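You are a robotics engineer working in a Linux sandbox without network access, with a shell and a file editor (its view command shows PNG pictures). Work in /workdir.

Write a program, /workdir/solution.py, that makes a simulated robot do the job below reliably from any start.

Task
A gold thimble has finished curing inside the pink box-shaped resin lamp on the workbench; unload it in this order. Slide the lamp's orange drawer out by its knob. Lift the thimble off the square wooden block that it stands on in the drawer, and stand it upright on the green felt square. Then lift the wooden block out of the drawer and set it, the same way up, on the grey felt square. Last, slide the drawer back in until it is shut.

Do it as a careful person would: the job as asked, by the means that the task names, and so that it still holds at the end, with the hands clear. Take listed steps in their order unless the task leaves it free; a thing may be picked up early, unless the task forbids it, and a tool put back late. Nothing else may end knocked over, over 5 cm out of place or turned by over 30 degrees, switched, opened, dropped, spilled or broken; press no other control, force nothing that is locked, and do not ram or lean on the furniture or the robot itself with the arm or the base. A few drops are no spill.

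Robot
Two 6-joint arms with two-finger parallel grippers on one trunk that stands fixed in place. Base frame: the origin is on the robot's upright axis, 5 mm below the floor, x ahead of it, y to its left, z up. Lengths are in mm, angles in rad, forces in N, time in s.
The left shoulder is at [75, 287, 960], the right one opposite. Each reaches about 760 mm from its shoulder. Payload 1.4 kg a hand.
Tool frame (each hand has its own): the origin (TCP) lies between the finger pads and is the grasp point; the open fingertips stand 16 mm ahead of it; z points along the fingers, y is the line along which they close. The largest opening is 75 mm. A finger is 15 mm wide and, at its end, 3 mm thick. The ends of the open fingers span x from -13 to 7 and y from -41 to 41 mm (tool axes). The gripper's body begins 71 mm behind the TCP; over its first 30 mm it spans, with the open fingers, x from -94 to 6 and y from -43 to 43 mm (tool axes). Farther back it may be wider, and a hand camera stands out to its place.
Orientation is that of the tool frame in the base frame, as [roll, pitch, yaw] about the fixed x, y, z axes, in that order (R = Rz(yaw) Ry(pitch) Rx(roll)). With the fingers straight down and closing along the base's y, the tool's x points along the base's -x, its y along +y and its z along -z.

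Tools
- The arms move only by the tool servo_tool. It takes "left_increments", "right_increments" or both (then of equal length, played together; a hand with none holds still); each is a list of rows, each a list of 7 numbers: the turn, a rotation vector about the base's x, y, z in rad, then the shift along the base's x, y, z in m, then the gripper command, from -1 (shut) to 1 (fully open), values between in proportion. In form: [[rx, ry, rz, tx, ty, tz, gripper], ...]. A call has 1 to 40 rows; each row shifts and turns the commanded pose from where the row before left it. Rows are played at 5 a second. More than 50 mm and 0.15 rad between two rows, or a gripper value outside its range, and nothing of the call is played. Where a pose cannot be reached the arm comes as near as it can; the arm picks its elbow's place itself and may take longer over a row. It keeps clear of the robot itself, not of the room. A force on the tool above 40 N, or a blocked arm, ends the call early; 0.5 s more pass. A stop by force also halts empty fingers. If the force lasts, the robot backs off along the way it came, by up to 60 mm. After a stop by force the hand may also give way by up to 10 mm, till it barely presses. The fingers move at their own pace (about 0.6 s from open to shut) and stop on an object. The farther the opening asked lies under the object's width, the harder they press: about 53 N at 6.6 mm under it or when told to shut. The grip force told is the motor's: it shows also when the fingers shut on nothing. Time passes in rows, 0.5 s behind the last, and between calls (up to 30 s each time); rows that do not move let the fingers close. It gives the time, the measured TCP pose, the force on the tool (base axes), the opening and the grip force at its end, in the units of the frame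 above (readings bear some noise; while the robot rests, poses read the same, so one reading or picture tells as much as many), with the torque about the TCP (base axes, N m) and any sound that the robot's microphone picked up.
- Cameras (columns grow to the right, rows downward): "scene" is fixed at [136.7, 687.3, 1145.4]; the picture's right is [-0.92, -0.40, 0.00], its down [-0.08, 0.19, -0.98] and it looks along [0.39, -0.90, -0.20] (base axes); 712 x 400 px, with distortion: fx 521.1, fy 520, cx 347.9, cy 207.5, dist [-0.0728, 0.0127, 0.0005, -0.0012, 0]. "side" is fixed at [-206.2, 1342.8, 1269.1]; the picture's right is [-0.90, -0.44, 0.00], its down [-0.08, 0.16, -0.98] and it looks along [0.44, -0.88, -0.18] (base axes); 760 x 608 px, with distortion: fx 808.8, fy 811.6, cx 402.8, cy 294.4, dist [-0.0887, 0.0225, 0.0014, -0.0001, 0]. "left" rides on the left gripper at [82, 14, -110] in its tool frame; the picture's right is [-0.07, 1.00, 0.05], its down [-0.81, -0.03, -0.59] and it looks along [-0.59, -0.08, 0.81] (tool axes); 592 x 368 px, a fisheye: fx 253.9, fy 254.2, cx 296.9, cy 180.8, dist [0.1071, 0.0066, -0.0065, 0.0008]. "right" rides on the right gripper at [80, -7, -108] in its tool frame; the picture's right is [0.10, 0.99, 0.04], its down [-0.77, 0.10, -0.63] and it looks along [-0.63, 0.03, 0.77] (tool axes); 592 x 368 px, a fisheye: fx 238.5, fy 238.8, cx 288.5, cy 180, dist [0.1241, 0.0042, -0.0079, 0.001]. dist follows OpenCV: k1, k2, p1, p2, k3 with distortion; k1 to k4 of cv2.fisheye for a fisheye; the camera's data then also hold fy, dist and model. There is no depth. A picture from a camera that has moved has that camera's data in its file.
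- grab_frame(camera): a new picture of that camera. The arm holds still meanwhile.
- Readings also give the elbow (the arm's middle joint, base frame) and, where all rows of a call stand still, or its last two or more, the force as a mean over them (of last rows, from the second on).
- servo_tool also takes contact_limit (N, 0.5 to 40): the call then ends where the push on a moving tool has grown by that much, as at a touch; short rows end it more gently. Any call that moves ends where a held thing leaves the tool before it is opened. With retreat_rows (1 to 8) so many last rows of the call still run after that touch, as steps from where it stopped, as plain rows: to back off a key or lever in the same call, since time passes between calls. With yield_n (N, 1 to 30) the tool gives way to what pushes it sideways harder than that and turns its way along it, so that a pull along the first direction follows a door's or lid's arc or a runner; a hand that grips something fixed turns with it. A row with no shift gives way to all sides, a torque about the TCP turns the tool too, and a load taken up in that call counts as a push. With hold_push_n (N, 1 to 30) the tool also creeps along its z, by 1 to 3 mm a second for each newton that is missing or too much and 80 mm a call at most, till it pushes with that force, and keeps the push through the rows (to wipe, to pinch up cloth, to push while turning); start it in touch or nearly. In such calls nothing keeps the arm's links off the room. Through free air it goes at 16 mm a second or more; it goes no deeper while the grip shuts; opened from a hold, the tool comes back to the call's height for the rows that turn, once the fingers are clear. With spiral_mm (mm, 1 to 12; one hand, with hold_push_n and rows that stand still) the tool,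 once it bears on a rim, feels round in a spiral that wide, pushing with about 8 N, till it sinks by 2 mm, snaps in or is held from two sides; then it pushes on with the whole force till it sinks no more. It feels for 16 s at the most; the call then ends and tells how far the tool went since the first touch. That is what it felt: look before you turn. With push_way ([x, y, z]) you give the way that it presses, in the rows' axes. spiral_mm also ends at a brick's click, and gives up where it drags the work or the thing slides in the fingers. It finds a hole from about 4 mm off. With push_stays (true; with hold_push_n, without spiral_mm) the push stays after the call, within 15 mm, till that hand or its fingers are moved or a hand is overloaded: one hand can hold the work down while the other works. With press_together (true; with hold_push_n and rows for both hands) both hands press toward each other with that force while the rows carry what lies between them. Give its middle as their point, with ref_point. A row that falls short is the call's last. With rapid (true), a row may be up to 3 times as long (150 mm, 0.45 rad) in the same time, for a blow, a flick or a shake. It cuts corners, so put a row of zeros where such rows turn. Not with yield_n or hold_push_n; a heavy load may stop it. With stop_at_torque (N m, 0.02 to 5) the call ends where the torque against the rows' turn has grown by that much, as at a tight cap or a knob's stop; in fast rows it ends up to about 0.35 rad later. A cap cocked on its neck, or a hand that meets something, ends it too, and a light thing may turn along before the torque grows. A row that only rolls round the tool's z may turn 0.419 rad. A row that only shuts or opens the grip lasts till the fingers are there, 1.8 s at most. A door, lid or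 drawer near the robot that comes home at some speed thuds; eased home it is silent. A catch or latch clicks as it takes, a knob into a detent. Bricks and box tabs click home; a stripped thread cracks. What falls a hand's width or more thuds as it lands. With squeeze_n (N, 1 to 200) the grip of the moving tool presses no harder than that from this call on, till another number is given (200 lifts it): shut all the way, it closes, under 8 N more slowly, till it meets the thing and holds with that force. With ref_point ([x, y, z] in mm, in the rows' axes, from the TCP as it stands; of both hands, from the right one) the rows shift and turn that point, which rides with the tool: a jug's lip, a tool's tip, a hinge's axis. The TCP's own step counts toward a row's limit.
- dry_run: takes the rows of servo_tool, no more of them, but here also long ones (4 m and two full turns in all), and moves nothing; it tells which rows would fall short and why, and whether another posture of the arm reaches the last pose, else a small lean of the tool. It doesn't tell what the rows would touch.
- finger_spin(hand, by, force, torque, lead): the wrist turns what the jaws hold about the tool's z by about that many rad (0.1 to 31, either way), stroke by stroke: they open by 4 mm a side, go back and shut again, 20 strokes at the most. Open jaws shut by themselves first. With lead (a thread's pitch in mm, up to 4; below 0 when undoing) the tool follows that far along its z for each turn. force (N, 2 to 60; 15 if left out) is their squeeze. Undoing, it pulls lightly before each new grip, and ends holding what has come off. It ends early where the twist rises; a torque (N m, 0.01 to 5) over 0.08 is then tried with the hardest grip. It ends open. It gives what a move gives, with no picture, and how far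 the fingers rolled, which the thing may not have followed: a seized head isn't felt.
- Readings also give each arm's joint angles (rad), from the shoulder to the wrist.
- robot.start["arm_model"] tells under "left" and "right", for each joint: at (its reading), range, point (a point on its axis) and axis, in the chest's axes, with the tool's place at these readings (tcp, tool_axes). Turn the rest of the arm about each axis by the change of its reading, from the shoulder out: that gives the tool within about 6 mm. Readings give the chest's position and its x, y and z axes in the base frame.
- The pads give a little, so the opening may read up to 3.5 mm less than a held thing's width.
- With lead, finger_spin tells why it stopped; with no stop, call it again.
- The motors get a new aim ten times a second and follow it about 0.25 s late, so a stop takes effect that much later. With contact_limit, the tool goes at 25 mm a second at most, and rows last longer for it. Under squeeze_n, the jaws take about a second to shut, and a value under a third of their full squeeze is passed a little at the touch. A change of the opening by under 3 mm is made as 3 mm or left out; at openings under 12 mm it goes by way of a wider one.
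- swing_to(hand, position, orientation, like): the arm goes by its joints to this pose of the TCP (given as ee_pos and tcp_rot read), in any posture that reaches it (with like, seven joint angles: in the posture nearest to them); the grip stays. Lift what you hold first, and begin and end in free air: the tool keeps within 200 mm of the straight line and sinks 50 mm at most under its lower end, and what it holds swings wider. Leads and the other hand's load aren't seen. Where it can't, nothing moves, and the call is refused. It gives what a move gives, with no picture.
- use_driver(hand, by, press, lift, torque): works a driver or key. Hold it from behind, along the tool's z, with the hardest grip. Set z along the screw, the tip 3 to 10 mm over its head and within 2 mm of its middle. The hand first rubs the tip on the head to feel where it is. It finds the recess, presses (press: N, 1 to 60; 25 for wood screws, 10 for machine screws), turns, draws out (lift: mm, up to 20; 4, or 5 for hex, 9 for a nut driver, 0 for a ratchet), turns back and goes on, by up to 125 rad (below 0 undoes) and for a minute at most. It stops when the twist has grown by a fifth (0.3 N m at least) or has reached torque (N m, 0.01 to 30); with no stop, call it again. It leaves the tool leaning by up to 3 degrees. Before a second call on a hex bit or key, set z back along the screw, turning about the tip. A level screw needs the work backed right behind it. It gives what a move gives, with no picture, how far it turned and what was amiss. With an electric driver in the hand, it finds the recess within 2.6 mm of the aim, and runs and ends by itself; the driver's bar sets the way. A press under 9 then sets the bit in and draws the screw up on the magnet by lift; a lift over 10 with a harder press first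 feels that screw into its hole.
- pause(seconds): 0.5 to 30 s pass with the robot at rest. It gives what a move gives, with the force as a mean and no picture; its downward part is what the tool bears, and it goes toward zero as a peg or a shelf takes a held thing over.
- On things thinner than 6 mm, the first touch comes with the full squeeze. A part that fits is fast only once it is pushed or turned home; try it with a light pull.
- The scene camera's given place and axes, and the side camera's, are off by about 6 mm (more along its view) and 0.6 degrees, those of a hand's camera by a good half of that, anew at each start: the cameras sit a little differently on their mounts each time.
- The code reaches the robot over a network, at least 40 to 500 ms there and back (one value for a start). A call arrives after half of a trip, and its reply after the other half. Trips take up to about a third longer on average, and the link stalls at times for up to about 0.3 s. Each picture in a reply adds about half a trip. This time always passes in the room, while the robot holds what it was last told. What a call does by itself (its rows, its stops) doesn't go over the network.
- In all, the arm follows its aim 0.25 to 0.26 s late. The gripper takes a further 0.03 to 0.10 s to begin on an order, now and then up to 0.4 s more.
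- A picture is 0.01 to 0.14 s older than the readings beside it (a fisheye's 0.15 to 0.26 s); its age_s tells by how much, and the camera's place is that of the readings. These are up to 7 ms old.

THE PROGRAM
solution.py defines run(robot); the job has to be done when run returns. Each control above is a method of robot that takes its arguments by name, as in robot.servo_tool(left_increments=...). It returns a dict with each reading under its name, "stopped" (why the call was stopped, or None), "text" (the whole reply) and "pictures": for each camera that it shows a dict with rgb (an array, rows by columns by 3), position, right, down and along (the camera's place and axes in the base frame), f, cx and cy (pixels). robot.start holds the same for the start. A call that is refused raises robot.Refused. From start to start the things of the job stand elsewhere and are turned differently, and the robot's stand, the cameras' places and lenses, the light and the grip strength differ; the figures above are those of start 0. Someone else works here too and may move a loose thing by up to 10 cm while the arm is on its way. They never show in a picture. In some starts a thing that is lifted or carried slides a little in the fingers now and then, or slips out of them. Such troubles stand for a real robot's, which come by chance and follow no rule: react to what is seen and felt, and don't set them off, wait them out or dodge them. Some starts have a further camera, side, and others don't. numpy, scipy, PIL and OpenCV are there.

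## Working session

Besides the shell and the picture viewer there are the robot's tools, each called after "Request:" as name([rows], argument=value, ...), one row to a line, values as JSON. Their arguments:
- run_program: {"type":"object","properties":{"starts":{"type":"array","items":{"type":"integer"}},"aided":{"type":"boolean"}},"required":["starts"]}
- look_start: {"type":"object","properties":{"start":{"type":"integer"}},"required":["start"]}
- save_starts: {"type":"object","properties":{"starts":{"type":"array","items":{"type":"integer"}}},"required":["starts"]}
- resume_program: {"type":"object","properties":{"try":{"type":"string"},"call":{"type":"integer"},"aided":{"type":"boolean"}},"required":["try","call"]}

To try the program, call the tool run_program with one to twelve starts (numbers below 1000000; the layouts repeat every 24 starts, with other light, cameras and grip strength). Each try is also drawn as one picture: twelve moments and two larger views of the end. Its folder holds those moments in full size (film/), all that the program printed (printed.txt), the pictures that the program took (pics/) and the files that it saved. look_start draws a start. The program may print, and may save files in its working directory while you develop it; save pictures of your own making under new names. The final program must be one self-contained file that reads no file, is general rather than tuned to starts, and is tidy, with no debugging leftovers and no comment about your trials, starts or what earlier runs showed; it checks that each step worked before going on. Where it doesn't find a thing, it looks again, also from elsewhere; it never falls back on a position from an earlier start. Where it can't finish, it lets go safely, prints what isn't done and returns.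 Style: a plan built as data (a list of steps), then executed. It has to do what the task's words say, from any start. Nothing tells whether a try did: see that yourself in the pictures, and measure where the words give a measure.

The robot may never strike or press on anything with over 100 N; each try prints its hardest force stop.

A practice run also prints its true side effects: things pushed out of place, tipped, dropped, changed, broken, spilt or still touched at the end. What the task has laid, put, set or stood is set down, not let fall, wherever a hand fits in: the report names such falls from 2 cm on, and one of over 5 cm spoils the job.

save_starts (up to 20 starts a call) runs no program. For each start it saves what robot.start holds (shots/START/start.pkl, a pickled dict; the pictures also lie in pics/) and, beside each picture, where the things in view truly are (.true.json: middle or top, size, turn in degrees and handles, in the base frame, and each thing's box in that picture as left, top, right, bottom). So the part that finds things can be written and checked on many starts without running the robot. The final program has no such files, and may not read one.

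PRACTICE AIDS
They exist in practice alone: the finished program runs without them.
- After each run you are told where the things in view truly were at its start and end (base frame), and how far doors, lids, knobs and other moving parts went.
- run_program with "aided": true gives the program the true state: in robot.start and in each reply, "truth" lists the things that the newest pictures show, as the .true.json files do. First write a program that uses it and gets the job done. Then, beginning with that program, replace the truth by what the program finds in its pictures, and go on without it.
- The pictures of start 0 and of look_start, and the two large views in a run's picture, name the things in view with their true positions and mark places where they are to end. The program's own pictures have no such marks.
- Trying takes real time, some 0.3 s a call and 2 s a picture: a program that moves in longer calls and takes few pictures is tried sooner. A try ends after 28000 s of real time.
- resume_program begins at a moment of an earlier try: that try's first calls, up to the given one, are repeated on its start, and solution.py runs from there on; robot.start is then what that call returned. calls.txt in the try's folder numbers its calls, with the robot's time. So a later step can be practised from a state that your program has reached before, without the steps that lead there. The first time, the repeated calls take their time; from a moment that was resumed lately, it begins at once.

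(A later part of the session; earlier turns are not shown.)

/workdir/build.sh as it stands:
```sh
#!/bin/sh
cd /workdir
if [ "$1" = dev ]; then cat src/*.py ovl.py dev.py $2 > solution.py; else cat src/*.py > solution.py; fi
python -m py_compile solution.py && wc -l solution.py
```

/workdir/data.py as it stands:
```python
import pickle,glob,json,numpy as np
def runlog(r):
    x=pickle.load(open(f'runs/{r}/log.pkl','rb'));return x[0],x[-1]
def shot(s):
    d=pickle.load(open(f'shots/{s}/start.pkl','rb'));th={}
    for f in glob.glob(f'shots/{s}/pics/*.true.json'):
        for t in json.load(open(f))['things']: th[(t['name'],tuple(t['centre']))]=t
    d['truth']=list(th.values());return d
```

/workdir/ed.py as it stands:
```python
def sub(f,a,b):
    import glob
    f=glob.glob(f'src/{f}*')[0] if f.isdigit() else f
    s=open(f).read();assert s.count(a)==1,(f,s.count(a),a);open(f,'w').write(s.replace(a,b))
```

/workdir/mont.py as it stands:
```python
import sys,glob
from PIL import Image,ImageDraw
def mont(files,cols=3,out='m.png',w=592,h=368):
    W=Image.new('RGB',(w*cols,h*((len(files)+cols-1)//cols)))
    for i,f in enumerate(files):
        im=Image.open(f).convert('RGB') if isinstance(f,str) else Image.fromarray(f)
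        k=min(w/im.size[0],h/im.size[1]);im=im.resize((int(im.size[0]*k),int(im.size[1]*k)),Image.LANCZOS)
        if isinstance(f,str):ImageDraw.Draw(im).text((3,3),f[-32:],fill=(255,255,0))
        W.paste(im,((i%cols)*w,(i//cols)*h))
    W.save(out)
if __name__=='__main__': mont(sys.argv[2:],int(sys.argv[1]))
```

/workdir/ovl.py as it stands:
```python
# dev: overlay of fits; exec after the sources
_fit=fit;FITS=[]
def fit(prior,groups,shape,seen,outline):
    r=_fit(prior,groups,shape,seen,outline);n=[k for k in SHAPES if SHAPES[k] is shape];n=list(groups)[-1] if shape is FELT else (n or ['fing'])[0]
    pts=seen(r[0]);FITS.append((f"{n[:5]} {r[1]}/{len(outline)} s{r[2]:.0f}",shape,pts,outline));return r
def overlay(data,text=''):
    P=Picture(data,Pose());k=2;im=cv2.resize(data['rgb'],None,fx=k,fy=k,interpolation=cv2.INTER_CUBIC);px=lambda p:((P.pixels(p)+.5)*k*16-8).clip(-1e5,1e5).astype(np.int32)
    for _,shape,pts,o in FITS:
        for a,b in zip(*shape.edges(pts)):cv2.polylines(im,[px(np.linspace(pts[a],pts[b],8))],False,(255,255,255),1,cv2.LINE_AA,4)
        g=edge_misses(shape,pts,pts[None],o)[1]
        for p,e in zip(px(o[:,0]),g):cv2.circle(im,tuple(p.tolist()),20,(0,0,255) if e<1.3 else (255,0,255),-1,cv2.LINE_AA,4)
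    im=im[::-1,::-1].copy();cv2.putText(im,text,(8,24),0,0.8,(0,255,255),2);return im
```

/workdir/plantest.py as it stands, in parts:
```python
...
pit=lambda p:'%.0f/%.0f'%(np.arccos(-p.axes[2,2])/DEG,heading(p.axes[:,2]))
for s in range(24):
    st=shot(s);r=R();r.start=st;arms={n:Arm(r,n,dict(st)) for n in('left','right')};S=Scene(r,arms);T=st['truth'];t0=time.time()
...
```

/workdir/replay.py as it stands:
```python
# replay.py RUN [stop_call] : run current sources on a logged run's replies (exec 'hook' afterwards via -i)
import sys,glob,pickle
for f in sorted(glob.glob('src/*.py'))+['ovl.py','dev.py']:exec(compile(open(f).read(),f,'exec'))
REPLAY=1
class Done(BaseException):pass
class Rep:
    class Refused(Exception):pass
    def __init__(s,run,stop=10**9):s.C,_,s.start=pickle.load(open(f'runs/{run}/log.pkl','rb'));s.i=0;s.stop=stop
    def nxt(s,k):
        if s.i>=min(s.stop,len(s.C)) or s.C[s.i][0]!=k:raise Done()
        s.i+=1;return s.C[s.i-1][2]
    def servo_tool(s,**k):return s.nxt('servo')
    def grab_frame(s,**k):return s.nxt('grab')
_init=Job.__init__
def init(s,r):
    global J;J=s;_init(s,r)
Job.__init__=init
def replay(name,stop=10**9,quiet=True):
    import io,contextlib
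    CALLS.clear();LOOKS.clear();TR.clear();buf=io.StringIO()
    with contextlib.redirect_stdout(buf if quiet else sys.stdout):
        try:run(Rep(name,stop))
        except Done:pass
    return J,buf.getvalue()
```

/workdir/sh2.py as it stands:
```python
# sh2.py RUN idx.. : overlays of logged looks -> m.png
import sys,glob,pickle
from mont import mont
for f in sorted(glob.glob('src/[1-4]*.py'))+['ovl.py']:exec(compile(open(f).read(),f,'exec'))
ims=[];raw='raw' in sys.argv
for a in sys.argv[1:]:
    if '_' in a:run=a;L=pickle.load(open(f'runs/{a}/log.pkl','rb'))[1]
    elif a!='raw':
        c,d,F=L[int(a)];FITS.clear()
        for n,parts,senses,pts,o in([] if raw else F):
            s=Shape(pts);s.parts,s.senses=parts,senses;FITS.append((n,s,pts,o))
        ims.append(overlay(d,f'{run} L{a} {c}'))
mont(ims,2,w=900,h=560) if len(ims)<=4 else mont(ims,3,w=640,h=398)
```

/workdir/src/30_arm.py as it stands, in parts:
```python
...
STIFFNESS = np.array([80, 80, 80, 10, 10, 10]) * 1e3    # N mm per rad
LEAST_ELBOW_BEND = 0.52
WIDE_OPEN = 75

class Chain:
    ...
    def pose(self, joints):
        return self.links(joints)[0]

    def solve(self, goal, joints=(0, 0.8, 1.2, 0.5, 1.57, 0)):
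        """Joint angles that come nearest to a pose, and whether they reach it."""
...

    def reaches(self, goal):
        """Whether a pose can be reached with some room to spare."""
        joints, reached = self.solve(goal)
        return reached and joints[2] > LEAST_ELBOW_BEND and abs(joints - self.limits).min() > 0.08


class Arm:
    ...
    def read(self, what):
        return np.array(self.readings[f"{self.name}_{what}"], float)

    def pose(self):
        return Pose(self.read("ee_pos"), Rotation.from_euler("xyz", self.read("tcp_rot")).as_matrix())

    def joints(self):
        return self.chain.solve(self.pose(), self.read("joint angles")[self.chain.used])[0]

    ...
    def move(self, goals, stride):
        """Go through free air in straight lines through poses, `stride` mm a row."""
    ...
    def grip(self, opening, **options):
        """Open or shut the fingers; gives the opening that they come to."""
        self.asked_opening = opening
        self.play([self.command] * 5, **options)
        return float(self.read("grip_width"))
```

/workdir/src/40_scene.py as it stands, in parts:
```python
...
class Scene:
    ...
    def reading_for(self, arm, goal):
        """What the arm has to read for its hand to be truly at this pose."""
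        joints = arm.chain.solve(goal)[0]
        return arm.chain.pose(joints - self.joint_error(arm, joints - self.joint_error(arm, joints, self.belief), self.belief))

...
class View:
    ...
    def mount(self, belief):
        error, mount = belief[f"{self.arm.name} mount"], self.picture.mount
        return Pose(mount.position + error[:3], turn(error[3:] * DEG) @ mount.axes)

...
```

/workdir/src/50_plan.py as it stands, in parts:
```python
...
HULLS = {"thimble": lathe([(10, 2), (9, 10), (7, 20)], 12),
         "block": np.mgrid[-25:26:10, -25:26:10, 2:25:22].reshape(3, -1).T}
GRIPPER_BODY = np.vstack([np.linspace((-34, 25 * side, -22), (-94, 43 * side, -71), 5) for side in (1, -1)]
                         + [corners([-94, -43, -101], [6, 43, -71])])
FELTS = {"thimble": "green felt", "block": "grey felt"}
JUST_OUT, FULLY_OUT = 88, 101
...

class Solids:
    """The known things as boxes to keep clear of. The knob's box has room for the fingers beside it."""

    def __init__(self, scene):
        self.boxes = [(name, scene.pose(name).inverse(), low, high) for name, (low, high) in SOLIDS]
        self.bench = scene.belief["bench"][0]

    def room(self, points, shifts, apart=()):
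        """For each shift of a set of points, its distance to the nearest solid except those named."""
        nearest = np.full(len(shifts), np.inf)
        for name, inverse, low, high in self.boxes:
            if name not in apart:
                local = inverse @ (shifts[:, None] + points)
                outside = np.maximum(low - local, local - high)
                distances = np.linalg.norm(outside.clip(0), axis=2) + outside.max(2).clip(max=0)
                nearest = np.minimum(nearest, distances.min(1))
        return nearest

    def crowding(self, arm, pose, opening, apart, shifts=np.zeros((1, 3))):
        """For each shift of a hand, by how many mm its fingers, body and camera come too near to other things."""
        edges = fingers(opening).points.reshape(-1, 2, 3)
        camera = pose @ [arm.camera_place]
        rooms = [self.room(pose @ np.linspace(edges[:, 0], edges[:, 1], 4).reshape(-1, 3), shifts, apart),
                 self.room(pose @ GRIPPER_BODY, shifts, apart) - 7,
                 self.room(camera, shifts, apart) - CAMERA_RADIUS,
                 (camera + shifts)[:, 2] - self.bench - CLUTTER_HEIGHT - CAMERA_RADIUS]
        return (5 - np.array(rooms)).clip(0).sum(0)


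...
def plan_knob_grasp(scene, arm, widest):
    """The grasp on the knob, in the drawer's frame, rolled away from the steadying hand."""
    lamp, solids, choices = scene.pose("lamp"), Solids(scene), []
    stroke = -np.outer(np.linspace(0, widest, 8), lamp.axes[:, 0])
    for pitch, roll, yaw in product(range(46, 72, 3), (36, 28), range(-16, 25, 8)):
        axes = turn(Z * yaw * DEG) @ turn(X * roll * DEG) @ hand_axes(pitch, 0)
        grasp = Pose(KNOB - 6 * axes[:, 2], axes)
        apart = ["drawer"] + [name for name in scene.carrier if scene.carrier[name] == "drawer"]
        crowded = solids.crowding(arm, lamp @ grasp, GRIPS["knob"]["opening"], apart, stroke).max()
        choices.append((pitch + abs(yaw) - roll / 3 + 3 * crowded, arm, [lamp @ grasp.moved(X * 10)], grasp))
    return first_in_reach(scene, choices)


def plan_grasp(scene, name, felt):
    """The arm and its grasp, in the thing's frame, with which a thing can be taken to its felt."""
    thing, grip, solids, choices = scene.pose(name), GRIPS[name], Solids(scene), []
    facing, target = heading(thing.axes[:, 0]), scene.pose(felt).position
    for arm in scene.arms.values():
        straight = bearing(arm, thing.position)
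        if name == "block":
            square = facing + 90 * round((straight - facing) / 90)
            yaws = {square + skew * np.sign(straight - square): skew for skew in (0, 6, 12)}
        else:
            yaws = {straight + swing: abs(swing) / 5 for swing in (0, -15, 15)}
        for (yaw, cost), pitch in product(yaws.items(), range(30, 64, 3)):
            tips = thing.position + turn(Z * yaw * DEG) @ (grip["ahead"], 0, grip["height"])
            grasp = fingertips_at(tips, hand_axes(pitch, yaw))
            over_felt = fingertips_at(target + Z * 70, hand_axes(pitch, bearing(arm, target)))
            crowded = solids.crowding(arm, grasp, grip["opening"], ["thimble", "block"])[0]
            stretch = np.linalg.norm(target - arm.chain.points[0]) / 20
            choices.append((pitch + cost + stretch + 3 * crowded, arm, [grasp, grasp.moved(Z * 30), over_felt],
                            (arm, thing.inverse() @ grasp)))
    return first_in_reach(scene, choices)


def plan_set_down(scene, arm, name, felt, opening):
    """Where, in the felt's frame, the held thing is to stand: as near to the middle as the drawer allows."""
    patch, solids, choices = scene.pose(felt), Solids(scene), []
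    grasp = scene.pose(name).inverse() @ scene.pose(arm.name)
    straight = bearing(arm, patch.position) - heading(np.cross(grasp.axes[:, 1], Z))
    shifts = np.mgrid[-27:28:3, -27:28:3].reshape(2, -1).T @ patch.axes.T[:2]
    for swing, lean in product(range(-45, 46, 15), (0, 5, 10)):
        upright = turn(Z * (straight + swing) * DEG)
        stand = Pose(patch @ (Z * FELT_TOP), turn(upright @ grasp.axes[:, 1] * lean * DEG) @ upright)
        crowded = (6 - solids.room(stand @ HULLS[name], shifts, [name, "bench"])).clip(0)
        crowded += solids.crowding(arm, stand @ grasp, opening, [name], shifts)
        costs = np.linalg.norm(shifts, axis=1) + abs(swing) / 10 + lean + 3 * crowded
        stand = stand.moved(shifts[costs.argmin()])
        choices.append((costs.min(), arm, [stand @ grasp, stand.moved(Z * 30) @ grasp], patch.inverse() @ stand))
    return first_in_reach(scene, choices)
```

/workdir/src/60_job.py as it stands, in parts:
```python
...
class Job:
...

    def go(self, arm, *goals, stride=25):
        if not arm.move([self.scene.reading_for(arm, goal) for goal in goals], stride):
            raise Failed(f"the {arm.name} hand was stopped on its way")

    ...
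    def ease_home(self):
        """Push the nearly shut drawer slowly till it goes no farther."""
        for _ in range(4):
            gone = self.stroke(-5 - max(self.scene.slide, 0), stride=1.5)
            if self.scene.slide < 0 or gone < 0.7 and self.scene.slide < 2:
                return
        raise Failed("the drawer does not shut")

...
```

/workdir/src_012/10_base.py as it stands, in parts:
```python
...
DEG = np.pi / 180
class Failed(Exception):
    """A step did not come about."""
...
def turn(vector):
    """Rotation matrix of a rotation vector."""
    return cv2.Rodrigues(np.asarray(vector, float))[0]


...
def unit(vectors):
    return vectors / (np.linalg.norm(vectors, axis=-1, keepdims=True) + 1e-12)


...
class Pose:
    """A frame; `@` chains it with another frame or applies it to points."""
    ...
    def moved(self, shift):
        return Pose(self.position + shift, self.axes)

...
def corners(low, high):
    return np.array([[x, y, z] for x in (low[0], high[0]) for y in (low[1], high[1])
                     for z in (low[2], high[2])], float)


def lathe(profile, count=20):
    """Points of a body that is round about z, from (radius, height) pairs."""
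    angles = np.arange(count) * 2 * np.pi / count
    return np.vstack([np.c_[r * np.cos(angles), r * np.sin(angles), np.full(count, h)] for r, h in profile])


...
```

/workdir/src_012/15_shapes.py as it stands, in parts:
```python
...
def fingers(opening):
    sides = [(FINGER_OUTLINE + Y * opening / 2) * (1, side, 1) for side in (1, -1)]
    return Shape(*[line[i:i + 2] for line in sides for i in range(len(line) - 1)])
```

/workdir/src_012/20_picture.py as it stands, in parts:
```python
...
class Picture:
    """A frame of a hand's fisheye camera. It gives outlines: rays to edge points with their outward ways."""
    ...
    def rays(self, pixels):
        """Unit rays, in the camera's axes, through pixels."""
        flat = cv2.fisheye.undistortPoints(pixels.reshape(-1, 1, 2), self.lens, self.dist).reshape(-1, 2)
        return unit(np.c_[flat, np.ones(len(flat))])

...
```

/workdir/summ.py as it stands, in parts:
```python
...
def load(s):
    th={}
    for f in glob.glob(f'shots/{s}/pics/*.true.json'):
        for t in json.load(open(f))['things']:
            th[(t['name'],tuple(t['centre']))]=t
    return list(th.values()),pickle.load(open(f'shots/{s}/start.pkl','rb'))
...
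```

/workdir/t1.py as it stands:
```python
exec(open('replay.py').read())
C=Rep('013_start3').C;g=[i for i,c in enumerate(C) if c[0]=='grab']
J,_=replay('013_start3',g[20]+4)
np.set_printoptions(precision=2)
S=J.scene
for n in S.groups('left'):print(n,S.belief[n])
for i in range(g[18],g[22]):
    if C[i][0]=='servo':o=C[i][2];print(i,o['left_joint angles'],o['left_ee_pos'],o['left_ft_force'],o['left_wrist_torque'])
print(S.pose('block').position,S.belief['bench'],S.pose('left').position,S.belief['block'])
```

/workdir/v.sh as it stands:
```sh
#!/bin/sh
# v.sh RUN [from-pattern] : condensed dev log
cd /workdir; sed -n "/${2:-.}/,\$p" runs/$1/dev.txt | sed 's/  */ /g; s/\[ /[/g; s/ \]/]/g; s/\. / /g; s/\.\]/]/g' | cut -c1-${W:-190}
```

View /workdir/m.png

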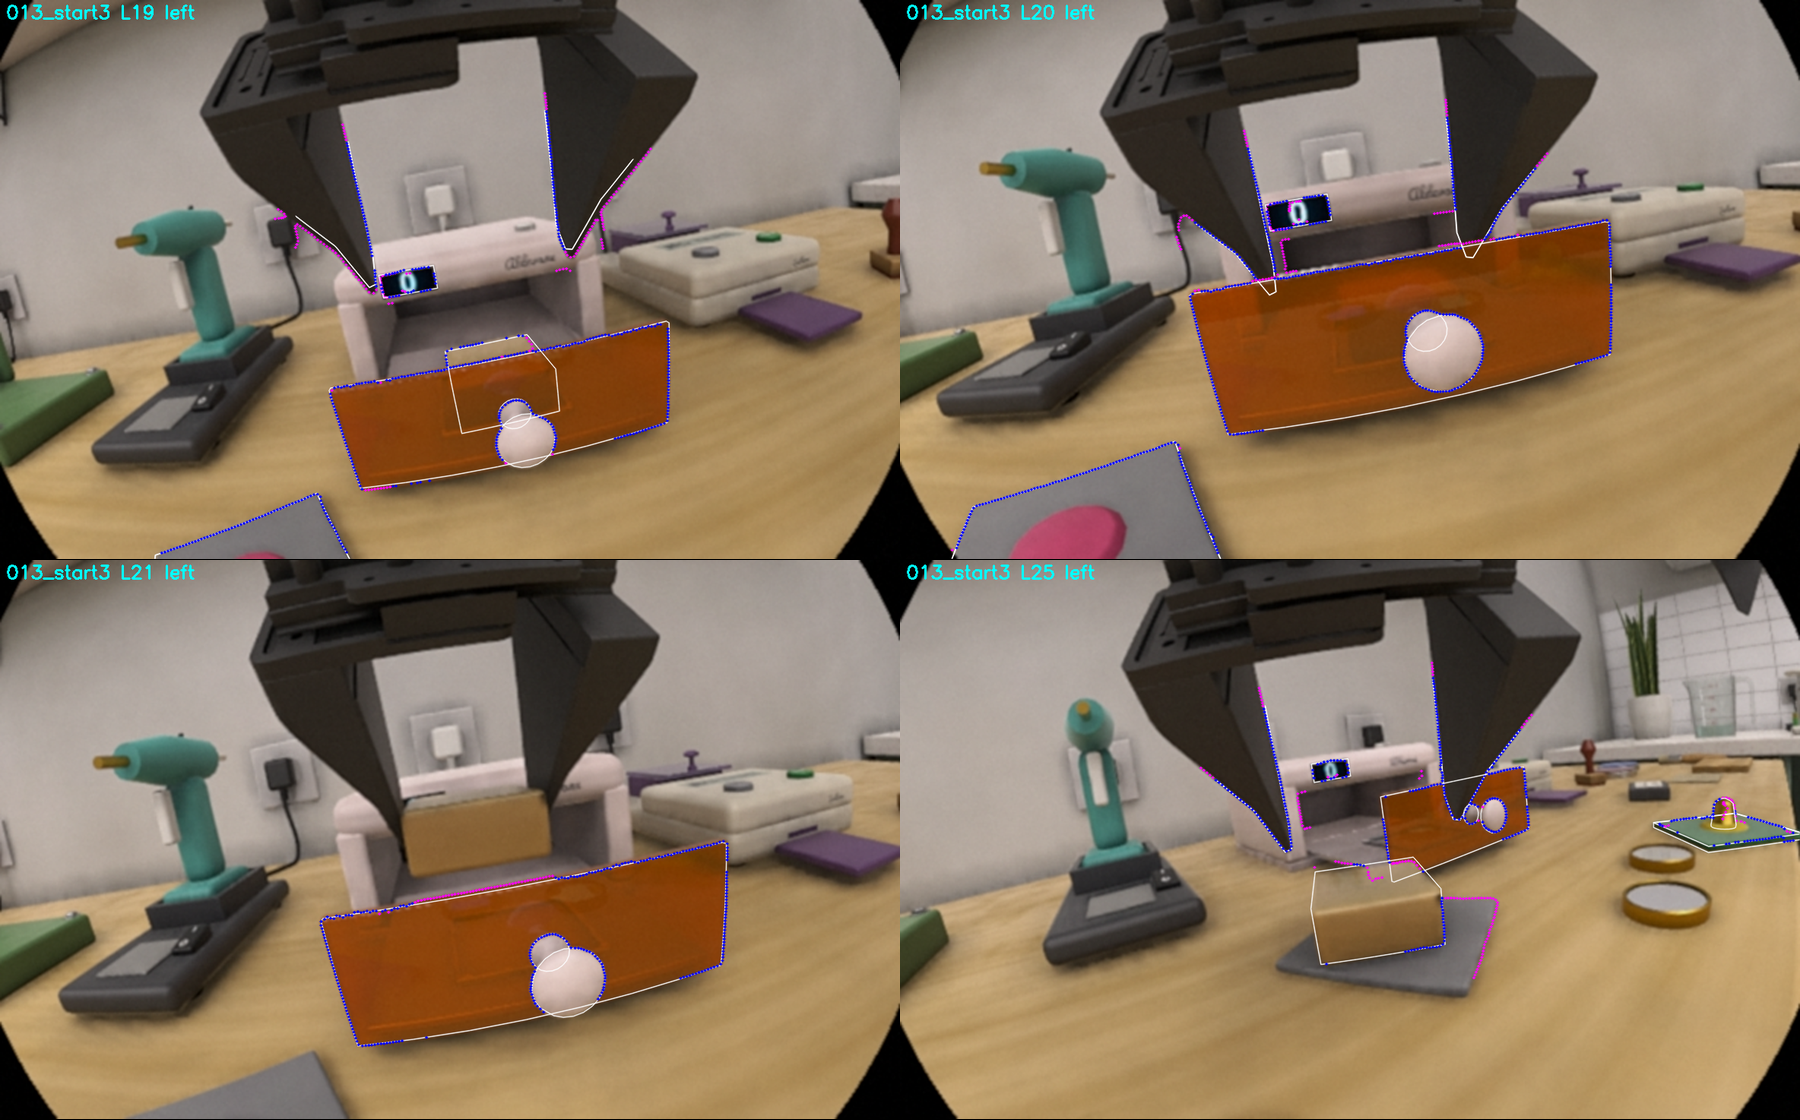

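```bash
cd /workdir && cat >> t1.py <<'E'
A=J.left;h=S.pose('left')
for dz in range(0,90,10):
    g=h.moved(Z*dz-X*dz/9);q,ok=A.chain.solve(g);print(dz,q,ok,A.chain.pose(q).position-g.position,A.chain.solve(g,A.joints()))
E
python t1.py | tail -9
```

```text
0 [0.62 1.09 0.65 0.7  2.03 0.51] True [-0.02  0.01 -0.01] (array([0.62, 1.09, 0.65, 0.7 , 2.03, 0.51]), np.True_)
10 [0.62 1.09 0.61 0.74 2.03 0.51] True [-0.03  0.02 -0.01] (array([0.62, 1.09, 0.61, 0.74, 2.03, 0.51]), np.True_)
20 [0.62 1.09 0.55 0.79 2.03 0.51] True [-0.  0. -0.] (array([0.62, 1.09, 0.56, 0.79, 2.03, 0.51]), np.True_)
30 [0.63 1.11 0.49 0.84 2.03 0.51] True [-0.01  0.01 -0.  ] (array([0.63, 1.11, 0.49, 0.84, 2.03, 0.51]), np.True_)
40 [0.63 1.14 0.38 0.92 2.03 0.51] True [-0.01  0.01 -0.  ] (array([0.63, 1.14, 0.38, 0.92, 2.03, 0.51]), np.True_)
50 [0.63 1.18 0.25 1.   2.03 0.51] False [-0.46  0.37 -0.23] (array([0.63, 1.2 , 0.23, 1.01, 2.03, 0.51]), np.False_)
60 [0.63 1.2  0.18 1.06 2.03 0.51] False [-3.07  2.26 -1.59] (array([0.63, 1.09, 0.42, 0.93, 2.03, 0.51]), np.False_)
70 [0.63 1.28 0.03 1.17 2.03 0.51] False [-10.57   7.77 -19.58] (array([0.63, 1.09, 0.37, 0.98, 2.03, 0.51]), np.False_)
80 [0.63 1.04 0.43 0.96 2.03 0.51] False [-9.1   6.7  -5.26] (array([0.63, 1.04, 0.43, 0.96, 2.03, 0.51]), np.False_)
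```

```bash
cd /workdir && for r in 3 21 34; do W=150 ./v.sh 013_start$r | grep -B2 -A2 thud | cut -c1-150; echo; done; for r in runs/01[23]_*; do python - $r <<'E'
import sys,re
t=open(sys.argv[1]+'/dev.txt').read()
o=[]
for m in re.finditer(r'go (\w) t(\d+) .*? err \[(.*?)\]',t):
    e=[float(x) for x in m[3].split()]
    if max(map(abs,e))>6:o.append(f'{m[1]}t{m[2]}{e}')
print(sys.argv[1][5:],*o)
E
done
```

```text
 L34 r | drawe 140/161 s0, lamp 31/38 s0 | jump drawe 0.5 lamp 0.5 | slide 5.0 lamp [642.5 -31.2 0.4]
 true slide 5.5 lamp [630.5 -35 897] -0.0 imble [412.0, -173.0] z6 t0 block [505.0, 79.0] z6 t0
 !! None {'heard': 'thud'}
 L35 r | drawe 183/196 s0, lamp 40/48 s0 | jump drawe 1.2 lamp 0.9 | slide -0.8 lamp [642.2 -31.7 0.4]
 true slide -0.0 lamp [630 -35 897] -0.0 imble [412.0, -173.0] z6 t0 block [505.0, 79.0] z6 t0

 L37 r | drawe 220/235 s0, lamp 38/45 s1 | jump drawe 0.7 lamp 1.4 | slide 3.2 lamp [655.6 -18.8 -2.6]
 true slide 3.8 lamp [649.8 -37.3 903] -4.6 imble [427.0, -168.0] z6 t0 block [529.0, 5.0] z5 t0
 !! None {'heard': 'thud'}
 L38 r | drawe 224/246 s0, lamp 38/46 s0 | jump drawe 0.7 lamp 0.6 | slide -0.9 lamp [655.2 -18.8 -2.8]
 true slide -0.0 lamp [651 -37 903] -4.6 imble [427.0, -168.0] z6 t0 block [529.0, 5.0] z5 t0

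 L34 r | drawe 116/157 s0, lamp 40/46 s0 | jump drawe 0.3 lamp 0.1 | slide 5.4 lamp [664.6 79.3 5.8]
 true slide 6.4 lamp [663.4 82.7 896] 6.3 block [526.0, 290.0] z5 t0
 !! None {'heard': 'thud'}
 L35 r | drawe 190/218 s0, lamp 42/50 s0 | jump drawe 0.6 lamp 0.5 | slide -1.7 lamp [664.3 79.2 6.1]
 true slide -0.0 lamp [663 82 896] 6.3 block [526.0, 290.0] z5 t0

012_start10 rt162[0.7, 1.9, -10.2] rt166[1.5, 3.3, -7.1]
012_start12 lt48[1.7, 0.6, 10.2]
012_start4 rt100[5.4, 5.5, 12.5]
012_start7 lt16[2.4, 1.5, 6.2]
012_start8
013_start11
013_start16 lt118[-0.8, 0.1, -6.7]
013_start19 lt68[-2.1, 1.0, -6.9]
013_start2 rt101[5.1, 4.3, 10.7]
013_start21
013_start3 lt83[0.2, 0.9, 7.7]
013_start34
013_start9 rt80[-0.2, -2.1, -7.2] rt185[-1.4, -0.8, -6.1]
```

```bash
cd /workdir && W=170 ./v.sh 013_start2 'go r t9[5-9]' | head -15; W=170 ./v.sh 012_start12 | grep -B3 -A1 'go l t48'; python sh2.py 013_start2 25 26 012_start4 24 25
```

```text
 go r t96 [514 -5 947] pitch 24 yaw 36 err [-1.9 -0.8 -0.9] [-0.2 0.2 0.2] F [-6.4 -4.4 -1.8] w 49.2
 L24 r | drawe 189/222 s5, grey 107/146 s3, lamp 31/34 s1 | jump drawe 3.2 grey 2.8 lamp 3.0 | slide 99.6 lamp [608.3 -82.9 -2.6]
 true slide 100.3 lamp [598.9 -105 892] -5.1 imble [383.0, -258.0] z5 t0 block [510.0, -4.0] z58 t4
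 est block right [513.3 13.2 60.7] tilt 3 true ([510.0, -4.0], 58.0, 4)
 go r t98 [523 3 915] pitch 27 yaw 35 err [-0.6 -1 0.8] [-0.1 0 0] F [9.2 5.6 2.1] w 49.2
 L25 r | drawe 162/206 s5, grey 108/172 s4, lamp 39/42 s1 | jump drawe 4.9 grey 5.5 lamp 4.9 | slide 99.7 lamp [608.9 -82.1 -2.8]
 true slide 100.3 lamp [598.9 -105 892] -5.1 imble [383.0, -258.0] z5 t0 block [516.0, 4.0] z34 t1
 est block right [521.9 23.8 35.9] tilt 0 true ([516.0, 4.0], 34.0, 1)
 go r t101 [526 1 883] pitch 27 yaw 35 err [5.1 4.3 10.7] [1.4 -2 0.1] F [2.4 3 3.4] w 49.2
 L26 r | drawe 207/217 s9, grey 100/184 s1, lamp 46/54 s8 | jump drawe 4.3 grey 3.4 lamp 4.2 | slide 99.8 lamp [608.3 -83.5 -2.6]
 true slide 100.2 lamp [598.9 -104 892] -4.6 imble [383.0, -258.0] z5 t0 block [524.0, 11.0] z12 t2
 est block right [527.8 29.8 15.4] tilt 2 true ([524.0, 11.0], 12.0, 2)
 grip r (np.float64(63.2),) 63.2 0.1 moved [-0.1 -0.4 -0.2]
 go r t104 [523 6 934] pitch 30 yaw 35 err [-1.3 -1.4 -3.2] [-0.6 0.2 0.2] F [-5.8 -5.4 -3.9] w 63.2
 L27 r | fing 107/202 s0, drawe 165/200 s2, lamp 38/45 s2, block 34/71 s1 | jump drawe 3.8 lamp 4.7 | slide 99.3 lamp [608.7 -83.1 -2.5]
 go r t40 [549 -55 925] pitch 58 yaw 31 err [0.6 0.3 -0.4] [0.3 0 -0] F [7.4 4.1 -2.1] w 40.1
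 go r t44 [376 -229 1058] pitch 32 yaw 36 err [0.5 1.2 -0.4] [0.1 0.1 -0.4] F [1.1 1.5 -2] w 75.1
 press l [0 0 0] moved [4.5 -1.6 24] [-1 -2.4 0.3] F [-11.6 6.3 -1.2]
 go l t48 [720 9 1002] pitch 71 yaw -26 err [1.7 0.6 10.2] [-0.3 -1 -0] F [-3 2.1 -0.5] w 0.0
 go l t52 [373 248 1054] pitch 28 yaw -34 err [-2.4 0.6 0.9] [-0.1 -0.2 0.1] F [2.7 -1.3 3.1] w 74.3
```

View /workdir/m.png

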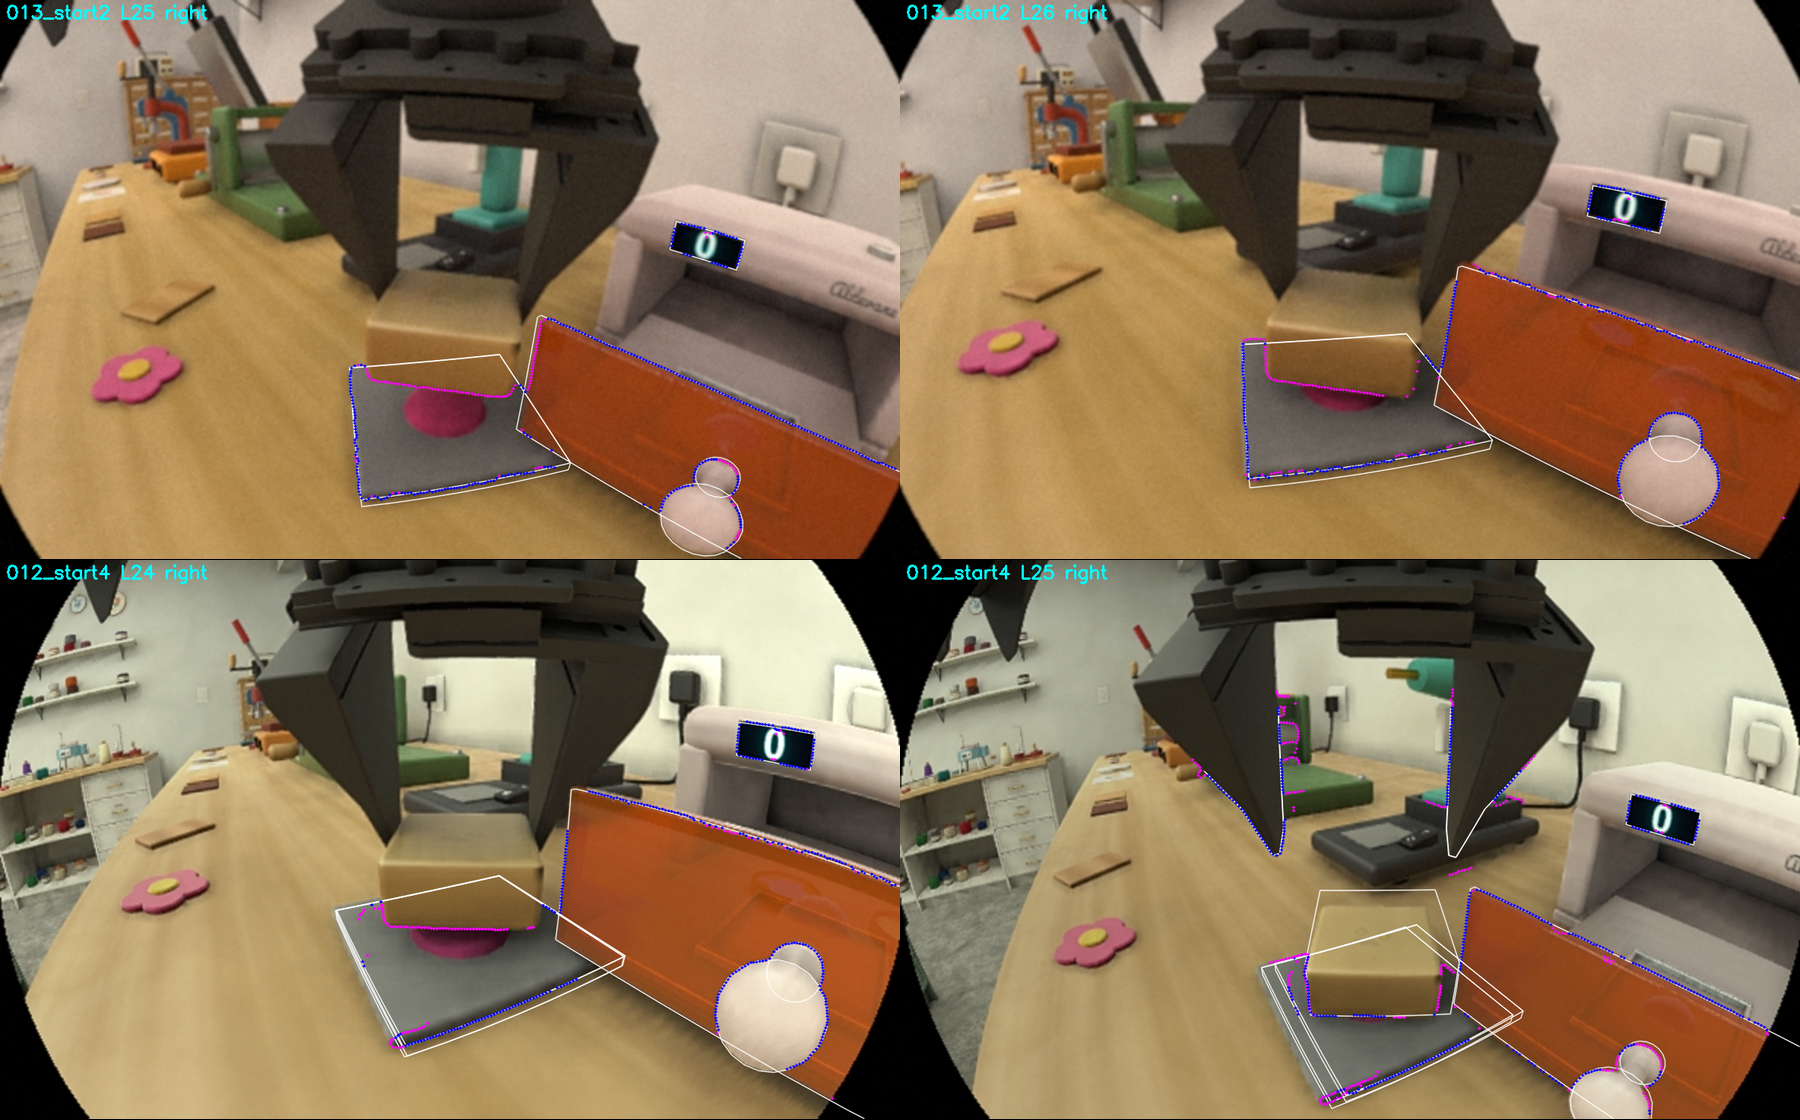

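```bash
cd /workdir && cat > t1.py <<'E'
exec(open('replay.py').read())
L=pickle.load(open('runs/012_start4/log.pkl','rb'));C=[c for c in L[0] if c[0]=='grab'];o=C[25][2]
tool=Pose(o['right_ee_pos'],Rotation.from_euler('xyz',o['right_tcp_rot']).as_matrix());P=Picture(o['pictures']['right'],tool);w=o['right_grip_width']
for x,y in[(1135,685),(1165,625),(1255,632),(1595,672),(1575,620),(1450,630),(1275,855),(1428,857)]:
    px=np.array([[591-(x-900)*592/900,367-(y-560)*368/560]]);r=P.mount.axes@P.rays(px)[0];p=P.mount.position
    print(x,y,[(q:=p+r*(x0-p[0])/r[0],round(abs(q[1])-w/2,1)) for x0 in(6.3,)])
E
python t1.py; python - <<'E'
import cv2
im=cv2.imread('/workdir/start0/pics/000_scene.png');print(im.shape)
import glob
a=cv2.imread('/workdir/runs/013_start2/film/'+sorted(__import__('os').listdir('/workdir/runs/013_start2/film'))[7]);print(a.shape);cv2.imwrite('/workdir/m.png',a)
E
ls runs/013_start2/film
```

```text
(400, 712, 3)
(400, 640, 3)
00_0s.png
01_13s.png
02_26s.png
03_39s.png
04_51s.png
05_64s.png
06_83s.png
07_96s.png
08_112s.png
09_126s.png
10_141s.png
11_153s.pngTraceback (most recent call last):
  File "/workdir/t1.py", line 3, in <module>
    tool=Pose(o['right_ee_pos'],Rotation.from_euler('xyz',o['right_tcp_rot']).as_matrix());P=Picture(o['pictures']['right'],tool);w=o['right_grip_width']
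              ~^^^^^^^^^^^^^^^^
KeyError: 'right_ee_pos'
```

View /workdir/m.png

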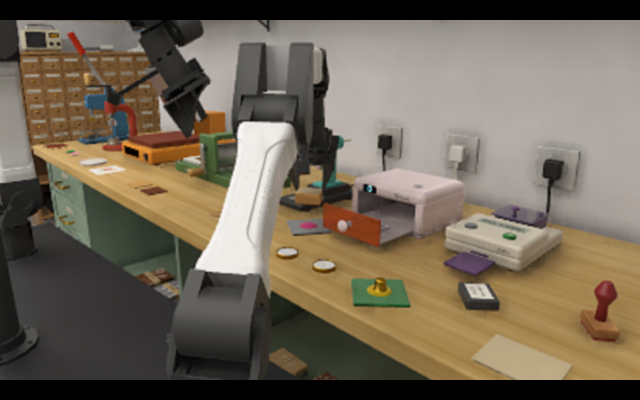

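```bash
cd /workdir && sed -i "s/C=\[c for c in L\[0\] if c\[0\]=='grab'\];o=C\[25\]\[2\]/g=[i for i,c in enumerate(L[0]) if c[0]=='grab'][25];o={**L[0][g-1][2],**L[0][g][2]}/" t1.py && python t1.py
```

```text
1135 685 [(array([  6.3,  52.6, -64.9]), np.float64(20.9))]
1165 625 [(array([  6.3,  39. , -78.7]), np.float64(7.3))]
1255 632 [(array([  6.3,  19.4, -74.3]), np.float64(-12.3))]
1595 672 [(array([  6.3, -55.2, -67.4]), np.float64(23.5))]
1575 620 [(array([  6.3, -46.4, -79.1]), np.float64(14.7))]
1450 630 [(array([  6.3, -20.3, -73.8]), np.float64(-11.4))]
1275 855 [(array([ 6.3, 30.7,  7.5]), np.float64(-1.0))]
1428 857 [(array([  6.3, -23.7,   7.4]), np.float64(-8.0))]
```

```bash
cd /workdir && cat > e1.py <<'E'
from ed import sub
sub('50','''GRIPPER_BODY = np.vstack([np.linspace((-34, 25 * side, -22), (-94, 43 * side, -71), 5) for side in (1, -1)]
                         + [corners([-94, -43, -101], [6, 43, -71])])
''','''FINGER_SKIN = np.linspace(np.linspace([(-7, 0, 15), (-7, 2.6, 15)], [(6, 0, 16), (6, 2.6, 16)], 4),
                          np.linspace([(-67, 0, -66), (-67, 12, -66)], [(6, 0, -66), (6, 22, -66)], 4), 14).reshape(-1, 3)
GRIPPER_BODY = np.mgrid[-94:7:20, -43:44:43, -101:-70:30].reshape(3, -1).T
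''')
sub('50','''        """For each shift of a hand, by how many mm its fingers, body and camera come too near to other things."""
        edges = fingers(opening).points.reshape(-1, 2, 3)
        camera = pose @ [arm.camera_place]
        rooms = [self.room(pose @ np.linspace(edges[:, 0], edges[:, 1], 4).reshape(-1, 3), shifts, apart),''',
'''        """For each shift of a hand, the cost of its fingers, body and camera coming near to other things."""
        finger, camera = FINGER_SKIN + Y * opening / 2, pose @ [arm.camera_place]
        rooms = [self.room(pose @ np.vstack([finger, finger * (1, -1, 1)]), shifts, apart),''')
sub('50','return (5 - np.array(rooms)).clip(0).sum(0)','return sum(map(tightness, rooms))')
sub('50','class Solids:','''def tightness(room):
    return 2 * (6 - room).clip(0) ** 2


class Solids:''')
sub('50','(6 - solids.room(stand @ HULLS[name], shifts, [name, "bench"])).clip(0)','tightness(solids.room(stand @ HULLS[name], shifts, [name, "bench"]))')
sub('50','shifts = np.mgrid[-27:28:3, -27:28:3].reshape(2, -1).T @ patch.axes.T[:2]','shifts = lathe([(radius, 0) for radius in range(0, 28, 3)], 16)[15:]')
sub('50','[grasp, grasp.moved(Z * 30), over_felt]','[grasp, grasp.moved(Z * 40), over_felt]')
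s=open('src/50_plan.py').read().replace('3 * crowded','crowded');open('src/50_plan.py','w').write(s)
sub('30','''    def reaches(self, goal):''','''    def reaches(self, goal, elbow_bend=0.52):''')
sub('30','joints[2] > LEAST_ELBOW_BEND','joints[2] > elbow_bend');sub('30','LEAST_ELBOW_BEND = 0.52\n','')
sub('60','''    def go(self, arm, *goals, stride=25):
        if not arm.move([self.scene.reading_for(arm, goal) for goal in goals], stride):''','''    def in_reach(self, arm, goal):
        """The arm's reading for a pose, with the fingers raised as far as it takes to reach there."""
        hinge = unit(np.cross(goal.position - arm.chain.points[0], Z))
        for lean in range(0, 41, 2):
            reading = self.scene.reading_for(arm, Pose(goal.position, turn(hinge * lean * DEG) @ goal.axes))
            if arm.chain.reaches(reading, elbow_bend=0.42):
                return reading
        raise Failed(f"the {arm.name} hand cannot reach there")

    def go(self, arm, *goals, stride=25):
        if not arm.move([self.in_reach(arm, goal) for goal in goals], stride):''')
sub('60','stride=1.5)','stride=0.6)')
sub('50','88, 101','88, 100')
E
python e1.py && python plantest.py | sed 's/  */ /g; s/\[ /[/g; s/\. / /g; s/\.\]/]/g; s/\[.*rest//' ; ./build.sh dev
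```

```text
0 100  63/-28 | thi r 51/31 cr0 -> [0 0] 46/20 cr0 c5 | blo l 51/-0 cr0 -> [0 0] 51/-14 cr0 c0 | knob 56/30 c34 cam48 1.6s
1 100  48/-28 | thi r 39/26 cr0 -> [0 0] 39/10 cr0 c0 | blo l 42/0 cr0 -> [0 0] 42/-24 cr0 c0 | knob 56/30 c34 cam49 1.3s
2 100  63/-28 | thi r 30/26 cr0 -> [0 0] 30/8 cr0 c0 | blo r 30/0 cr0 -> [0 9] 30/49 cr0 c11 | knob 56/30 c34 cam45 1.3s
3 100  60/-28 | thi r 42/24 cr0 -> [0 0] 42/20 cr0 c0 | blo r 42/0 cr0 -> [0 0] 42/40 cr0 c0 | knob 56/30 c34 cam45 1.3s
4 100  69/-28 | thi r 33/26 cr0 -> [0 0] 33/2 cr0 c0 | blo r 36/-0 cr0 -> [-6 2] 36/3 cr0 c9 | knob 56/30 c34 cam46 1.3s
5 100  57/-28 | thi l 45/-27 cr0 -> [0 0] 45/-48 cr0 c0 | blo l 45/-0 cr0 -> [0 0] 45/-16 cr0 c0 | knob 55/6 c56 cam38 1.6s
6 100  54/-28 | thi r 48/28 cr0 -> [0 0] 48/11 cr0 c0 | blo l 45/-0 cr0 -> [0 0] 45/-10 cr0 c0 | knob 56/30 c34 cam45 1.4s
7 100  60/-28 | thi r 51/31 cr0 -> [0 0] 46/19 cr0 c5 | blo l 45/-0 cr0 -> [0 0] 45/-15 cr0 c0 | knob 56/30 c34 cam44 1.4s
8 100  60/-28 | thi r 48/23 cr0 -> [0 0] 48/20 cr0 c0 | blo l 51/-0 cr0 -> [0 0] 46/-7 cr0 c5 | knob 56/30 c34 cam49 1.5s
9 100  66/-28 | thi r 42/26 cr0 -> [0 0] 42/54 cr0 c4 | blo r 45/0 cr0 -> [0 0] 45/46 cr0 c0 | knob 52/24 c37 cam50 1.5s
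10 100  57/-28 | thi l 42/-27 cr0 -> [0 0] 42/-42 cr0 c0 | blo l 45/-0 cr0 -> [0 0] 45/-1 cr0 c0 | knob 55/6 c56 cam38 1.5s
11 100  66/-28 | thi r 57/22 cr0 -> [0 0] 47/11 cr0 c10 | blo l 54/-6 cr22 -> [0 0] 49/-12 cr0 c5 | knob 60/17 c48 cam36 1.8s
12 100  72/-28 | thi r 51/22 cr0 -> [0 0] 46/6 cr0 c5 | blo r 51/0 cr0 -> [-8 3] 51/4 cr0 c12 | knob 56/30 c34 cam46 1.6s
13 100  48/-28 | thi r 36/33 cr0 -> [0 0] 36/17 cr0 c0 | blo l 33/0 cr0 -> [0 0] 33/-6 cr0 c0 | knob 56/30 c34 cam45 1.2s
14 100  66/-28 | thi r 51/25 cr0 -> [0 0] 46/19 cr0 c5 | blo l 54/-12 cr102 -> [0 0] 49/-9 cr0 c5 | knob 56/30 c34 cam43 1.8s
15 100  72/-28 | thi r 42/27 cr0 -> [0 0] 42/15 cr0 c0 | blo l 48/-0 cr0 -> [0 0] 48/-29 cr0 c1 | knob 56/30 c34 cam46 1.5s
16 88  57/-28 | thi r 48/24 cr0 -> [-8 -8] 48/28 cr0 c12 | blo l 54/-0 cr0 -> [0 0] 49/-8 cr0 c5 | knob 52/16 c45 cam47 1.6s
17 100  57/-28 | thi r 36/31 cr0 -> [-2 -6] 36/14 cr1 c8 | blo r 39/0 cr0 -> [0 0] 39/43 cr0 c0 | knob 52/40 c74 cam46 1.2s
18 100  57/-28 | thi r 45/32 cr0 -> [0 0] 45/23 cr0 c0 | blo l 45/0 cr0 -> [0 0] 45/-10 cr0 c0 | knob 56/30 c34 cam44 1.3s
19 88  60/-28 | thi l 51/-32 cr0 -> [-21 0] 46/0 cr0 c29 | blo l 51/-12 cr27 -> [0 0] 46/-10 cr0 c5 | knob 57/28 c75 cam33 1.7s
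20 100  54/-28 | thi r 36/26 cr0 -> [0 0] 36/13 cr0 c0 | blo l 36/-0 cr0 -> [0 0] 36/-32 cr0 c0 | knob 56/30 c34 cam47 1.3s
21 88  69/-28 | thi r 48/29 cr0 -> [0 0] 48/20 cr0 c0 | blo r 51/-0 cr0 -> [-17 7] 51/-13 cr0 c25 | knob 56/30 c34 cam43 1.6s
22 100  57/-28 | thi r 54/27 cr0 -> [0 0] 44/17 cr0 c10 | blo l 48/0 cr0 -> [0 0] 48/-18 cr0 c0 | knob 58/27 c37 cam39 1.7s
23 100  57/-28 | thi r 48/29 cr0 -> [0 0] 48/12 cr0 c0 | blo l 45/-0 cr0 -> [0 0] 45/-22 cr0 c0 | knob 56/30 c34 cam45 1.4s
1049 solution.py
```

```bash
cd /workdir && sed -e 's/for s in range(24)/for s in (11,14,19)/' -e "s/^        q=a.chain.solve(h).*/        So=Solids(S);fi=FINGER_SKIN+Y*37.5;bx=So.boxes\n        for b in bx*(n=='block'):So.boxes=[b];print('  ',b[0],[So.room(h@p,np.zeros((1,3)))[0].round(1).item() for p in(np.vstack([fi,fi*(1,-1,1)]),GRIPPER_BODY,[a.camera_place])],end='')\n&/" plantest.py > t1.py && python t1.py
```

```text
   lamp [34.0, 80.9, 183.9]   drawer [2.7, 18.2, 80.4]   drawer [11.0, 62.6, 83.9]   drawer [15.9, 30.8, 54.3]   bench [24.0, 75.1, 35.2]   thimble [174.0, 190.5, 231.6]   block [10.7, 56.0, 109.9]11 100 [-128. -226.] [-129.  178.] rest 66/-28 | thi r 57/22 cr0 -> [0. 0.] 47/11 cr0 c10 | blo l 54/-6 cr22 -> [0. 0.] 49/-12 cr0 c5 | knob 60/17 c48 cam36 2.0s
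   lamp [30.1, 77.2, 184.4]   drawer [0.2, 16.8, 80.9]   drawer [11.0, 62.2, 83.3]   drawer [14.3, 30.8, 54.9]   bench [24.0, 75.1, 30.9]   thimble [133.6, 144.1, 167.5]   block [8.5, 55.2, 110.9]14 100 [-202. -140.] [-122.  234.] rest 66/-28 | thi r 51/25 cr0 -> [0. 0.] 46/19 cr0 c5 | blo l 54/-12 cr102 -> [0. 0.] 49/-9 cr0 c5 | knob 56/30 c34 cam43 2.0s
   lamp [17.5, 64.0, 175.0]   drawer [2.3, 20.4, 83.5]   drawer [11.0, 65.8, 87.6]   drawer [16.9, 34.5, 57.7]   bench [24.0, 78.8, 38.0]   thimble [51.7, 53.3, 55.4]   block [8.9, 55.9, 113.8]19 88 [-90.  -8.] [-117.  207.] rest 60/-28 | thi l 51/-32 cr0 -> [-21.   0.] 46/0 cr0 c29 | blo l 51/-12 cr27 -> [0. 0.] 46/-10 cr0 c5 | knob 57/28 c75 cam33 2.0s
```

```bash
cd /workdir && cat > e1.py <<'E'
from ed import sub
sub('50','''            yaws = {square + skew * np.sign(straight - square): skew for skew in (0, 6, 12)}
        else:
            yaws = {straight + swing: abs(swing) / 5 for swing in (0, -15, 15)}
        for (yaw, cost), pitch in product(yaws.items(), range(30, 64, 3)):
            tips = thing.position + turn(Z * yaw * DEG) @ (grip["ahead"], 0, grip["height"])
''','''            holds = [(square + skew * np.sign(straight - square), (4 - short, 0, 11), skew + short / 2)
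                     for skew, short in product((0, 6, 12), (0, 5, 10))]
        else:
            holds = [(straight + swing, (1.5, 0, 4.5), abs(swing) / 5) for swing in (0, -15, 15)]
        for (yaw, spot, cost), pitch in product(holds, range(30, 64, 3)):
            tips = thing.position + turn(Z * yaw * DEG) @ spot
''')
sub('50','ahead=1.5, height=4.5, ','');sub('50','ahead=4, height=11, ','')
sub('50','''# For each thing: where the fingertips go (ahead of its middle, over its foot), the opening, the grip in N,
# and the widths at which the fingers may stop on it.''','# For each thing: the opening to come with, the grip in N, and the widths at which the fingers may stop on it.')
E
python e1.py && sed -e 's/for s in range(24)/for s in (11,14,19)/' plantest.py > t1.py; python t1.py; ./build.sh dev
```

```text
11 100 [-128. -226.] [-129.  178.] rest 66/-28 | thi r 57/22 cr0 -> [0. 0.] 47/11 cr0 c10 | blo l 54/-0 cr22 -> [0. 0.] 49/-12 cr0 c5 | knob 60/17 c48 cam36 2.4s
14 100 [-202. -140.] [-122.  234.] rest 66/-28 | thi r 51/25 cr0 -> [0. 0.] 46/19 cr0 c5 | blo l 51/-12 cr66 -> [0. 0.] 46/-9 cr0 c5 | knob 56/30 c34 cam43 2.5s
19 88 [-90.  -8.] [-117.  207.] rest 60/-28 | thi l 51/-32 cr0 -> [-21.   0.] 46/0 cr0 c29 | blo l 51/-6 cr28 -> [0. 0.] 46/-10 cr0 c5 | knob 57/28 c75 cam33 2.3s
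1049 solution.py
```

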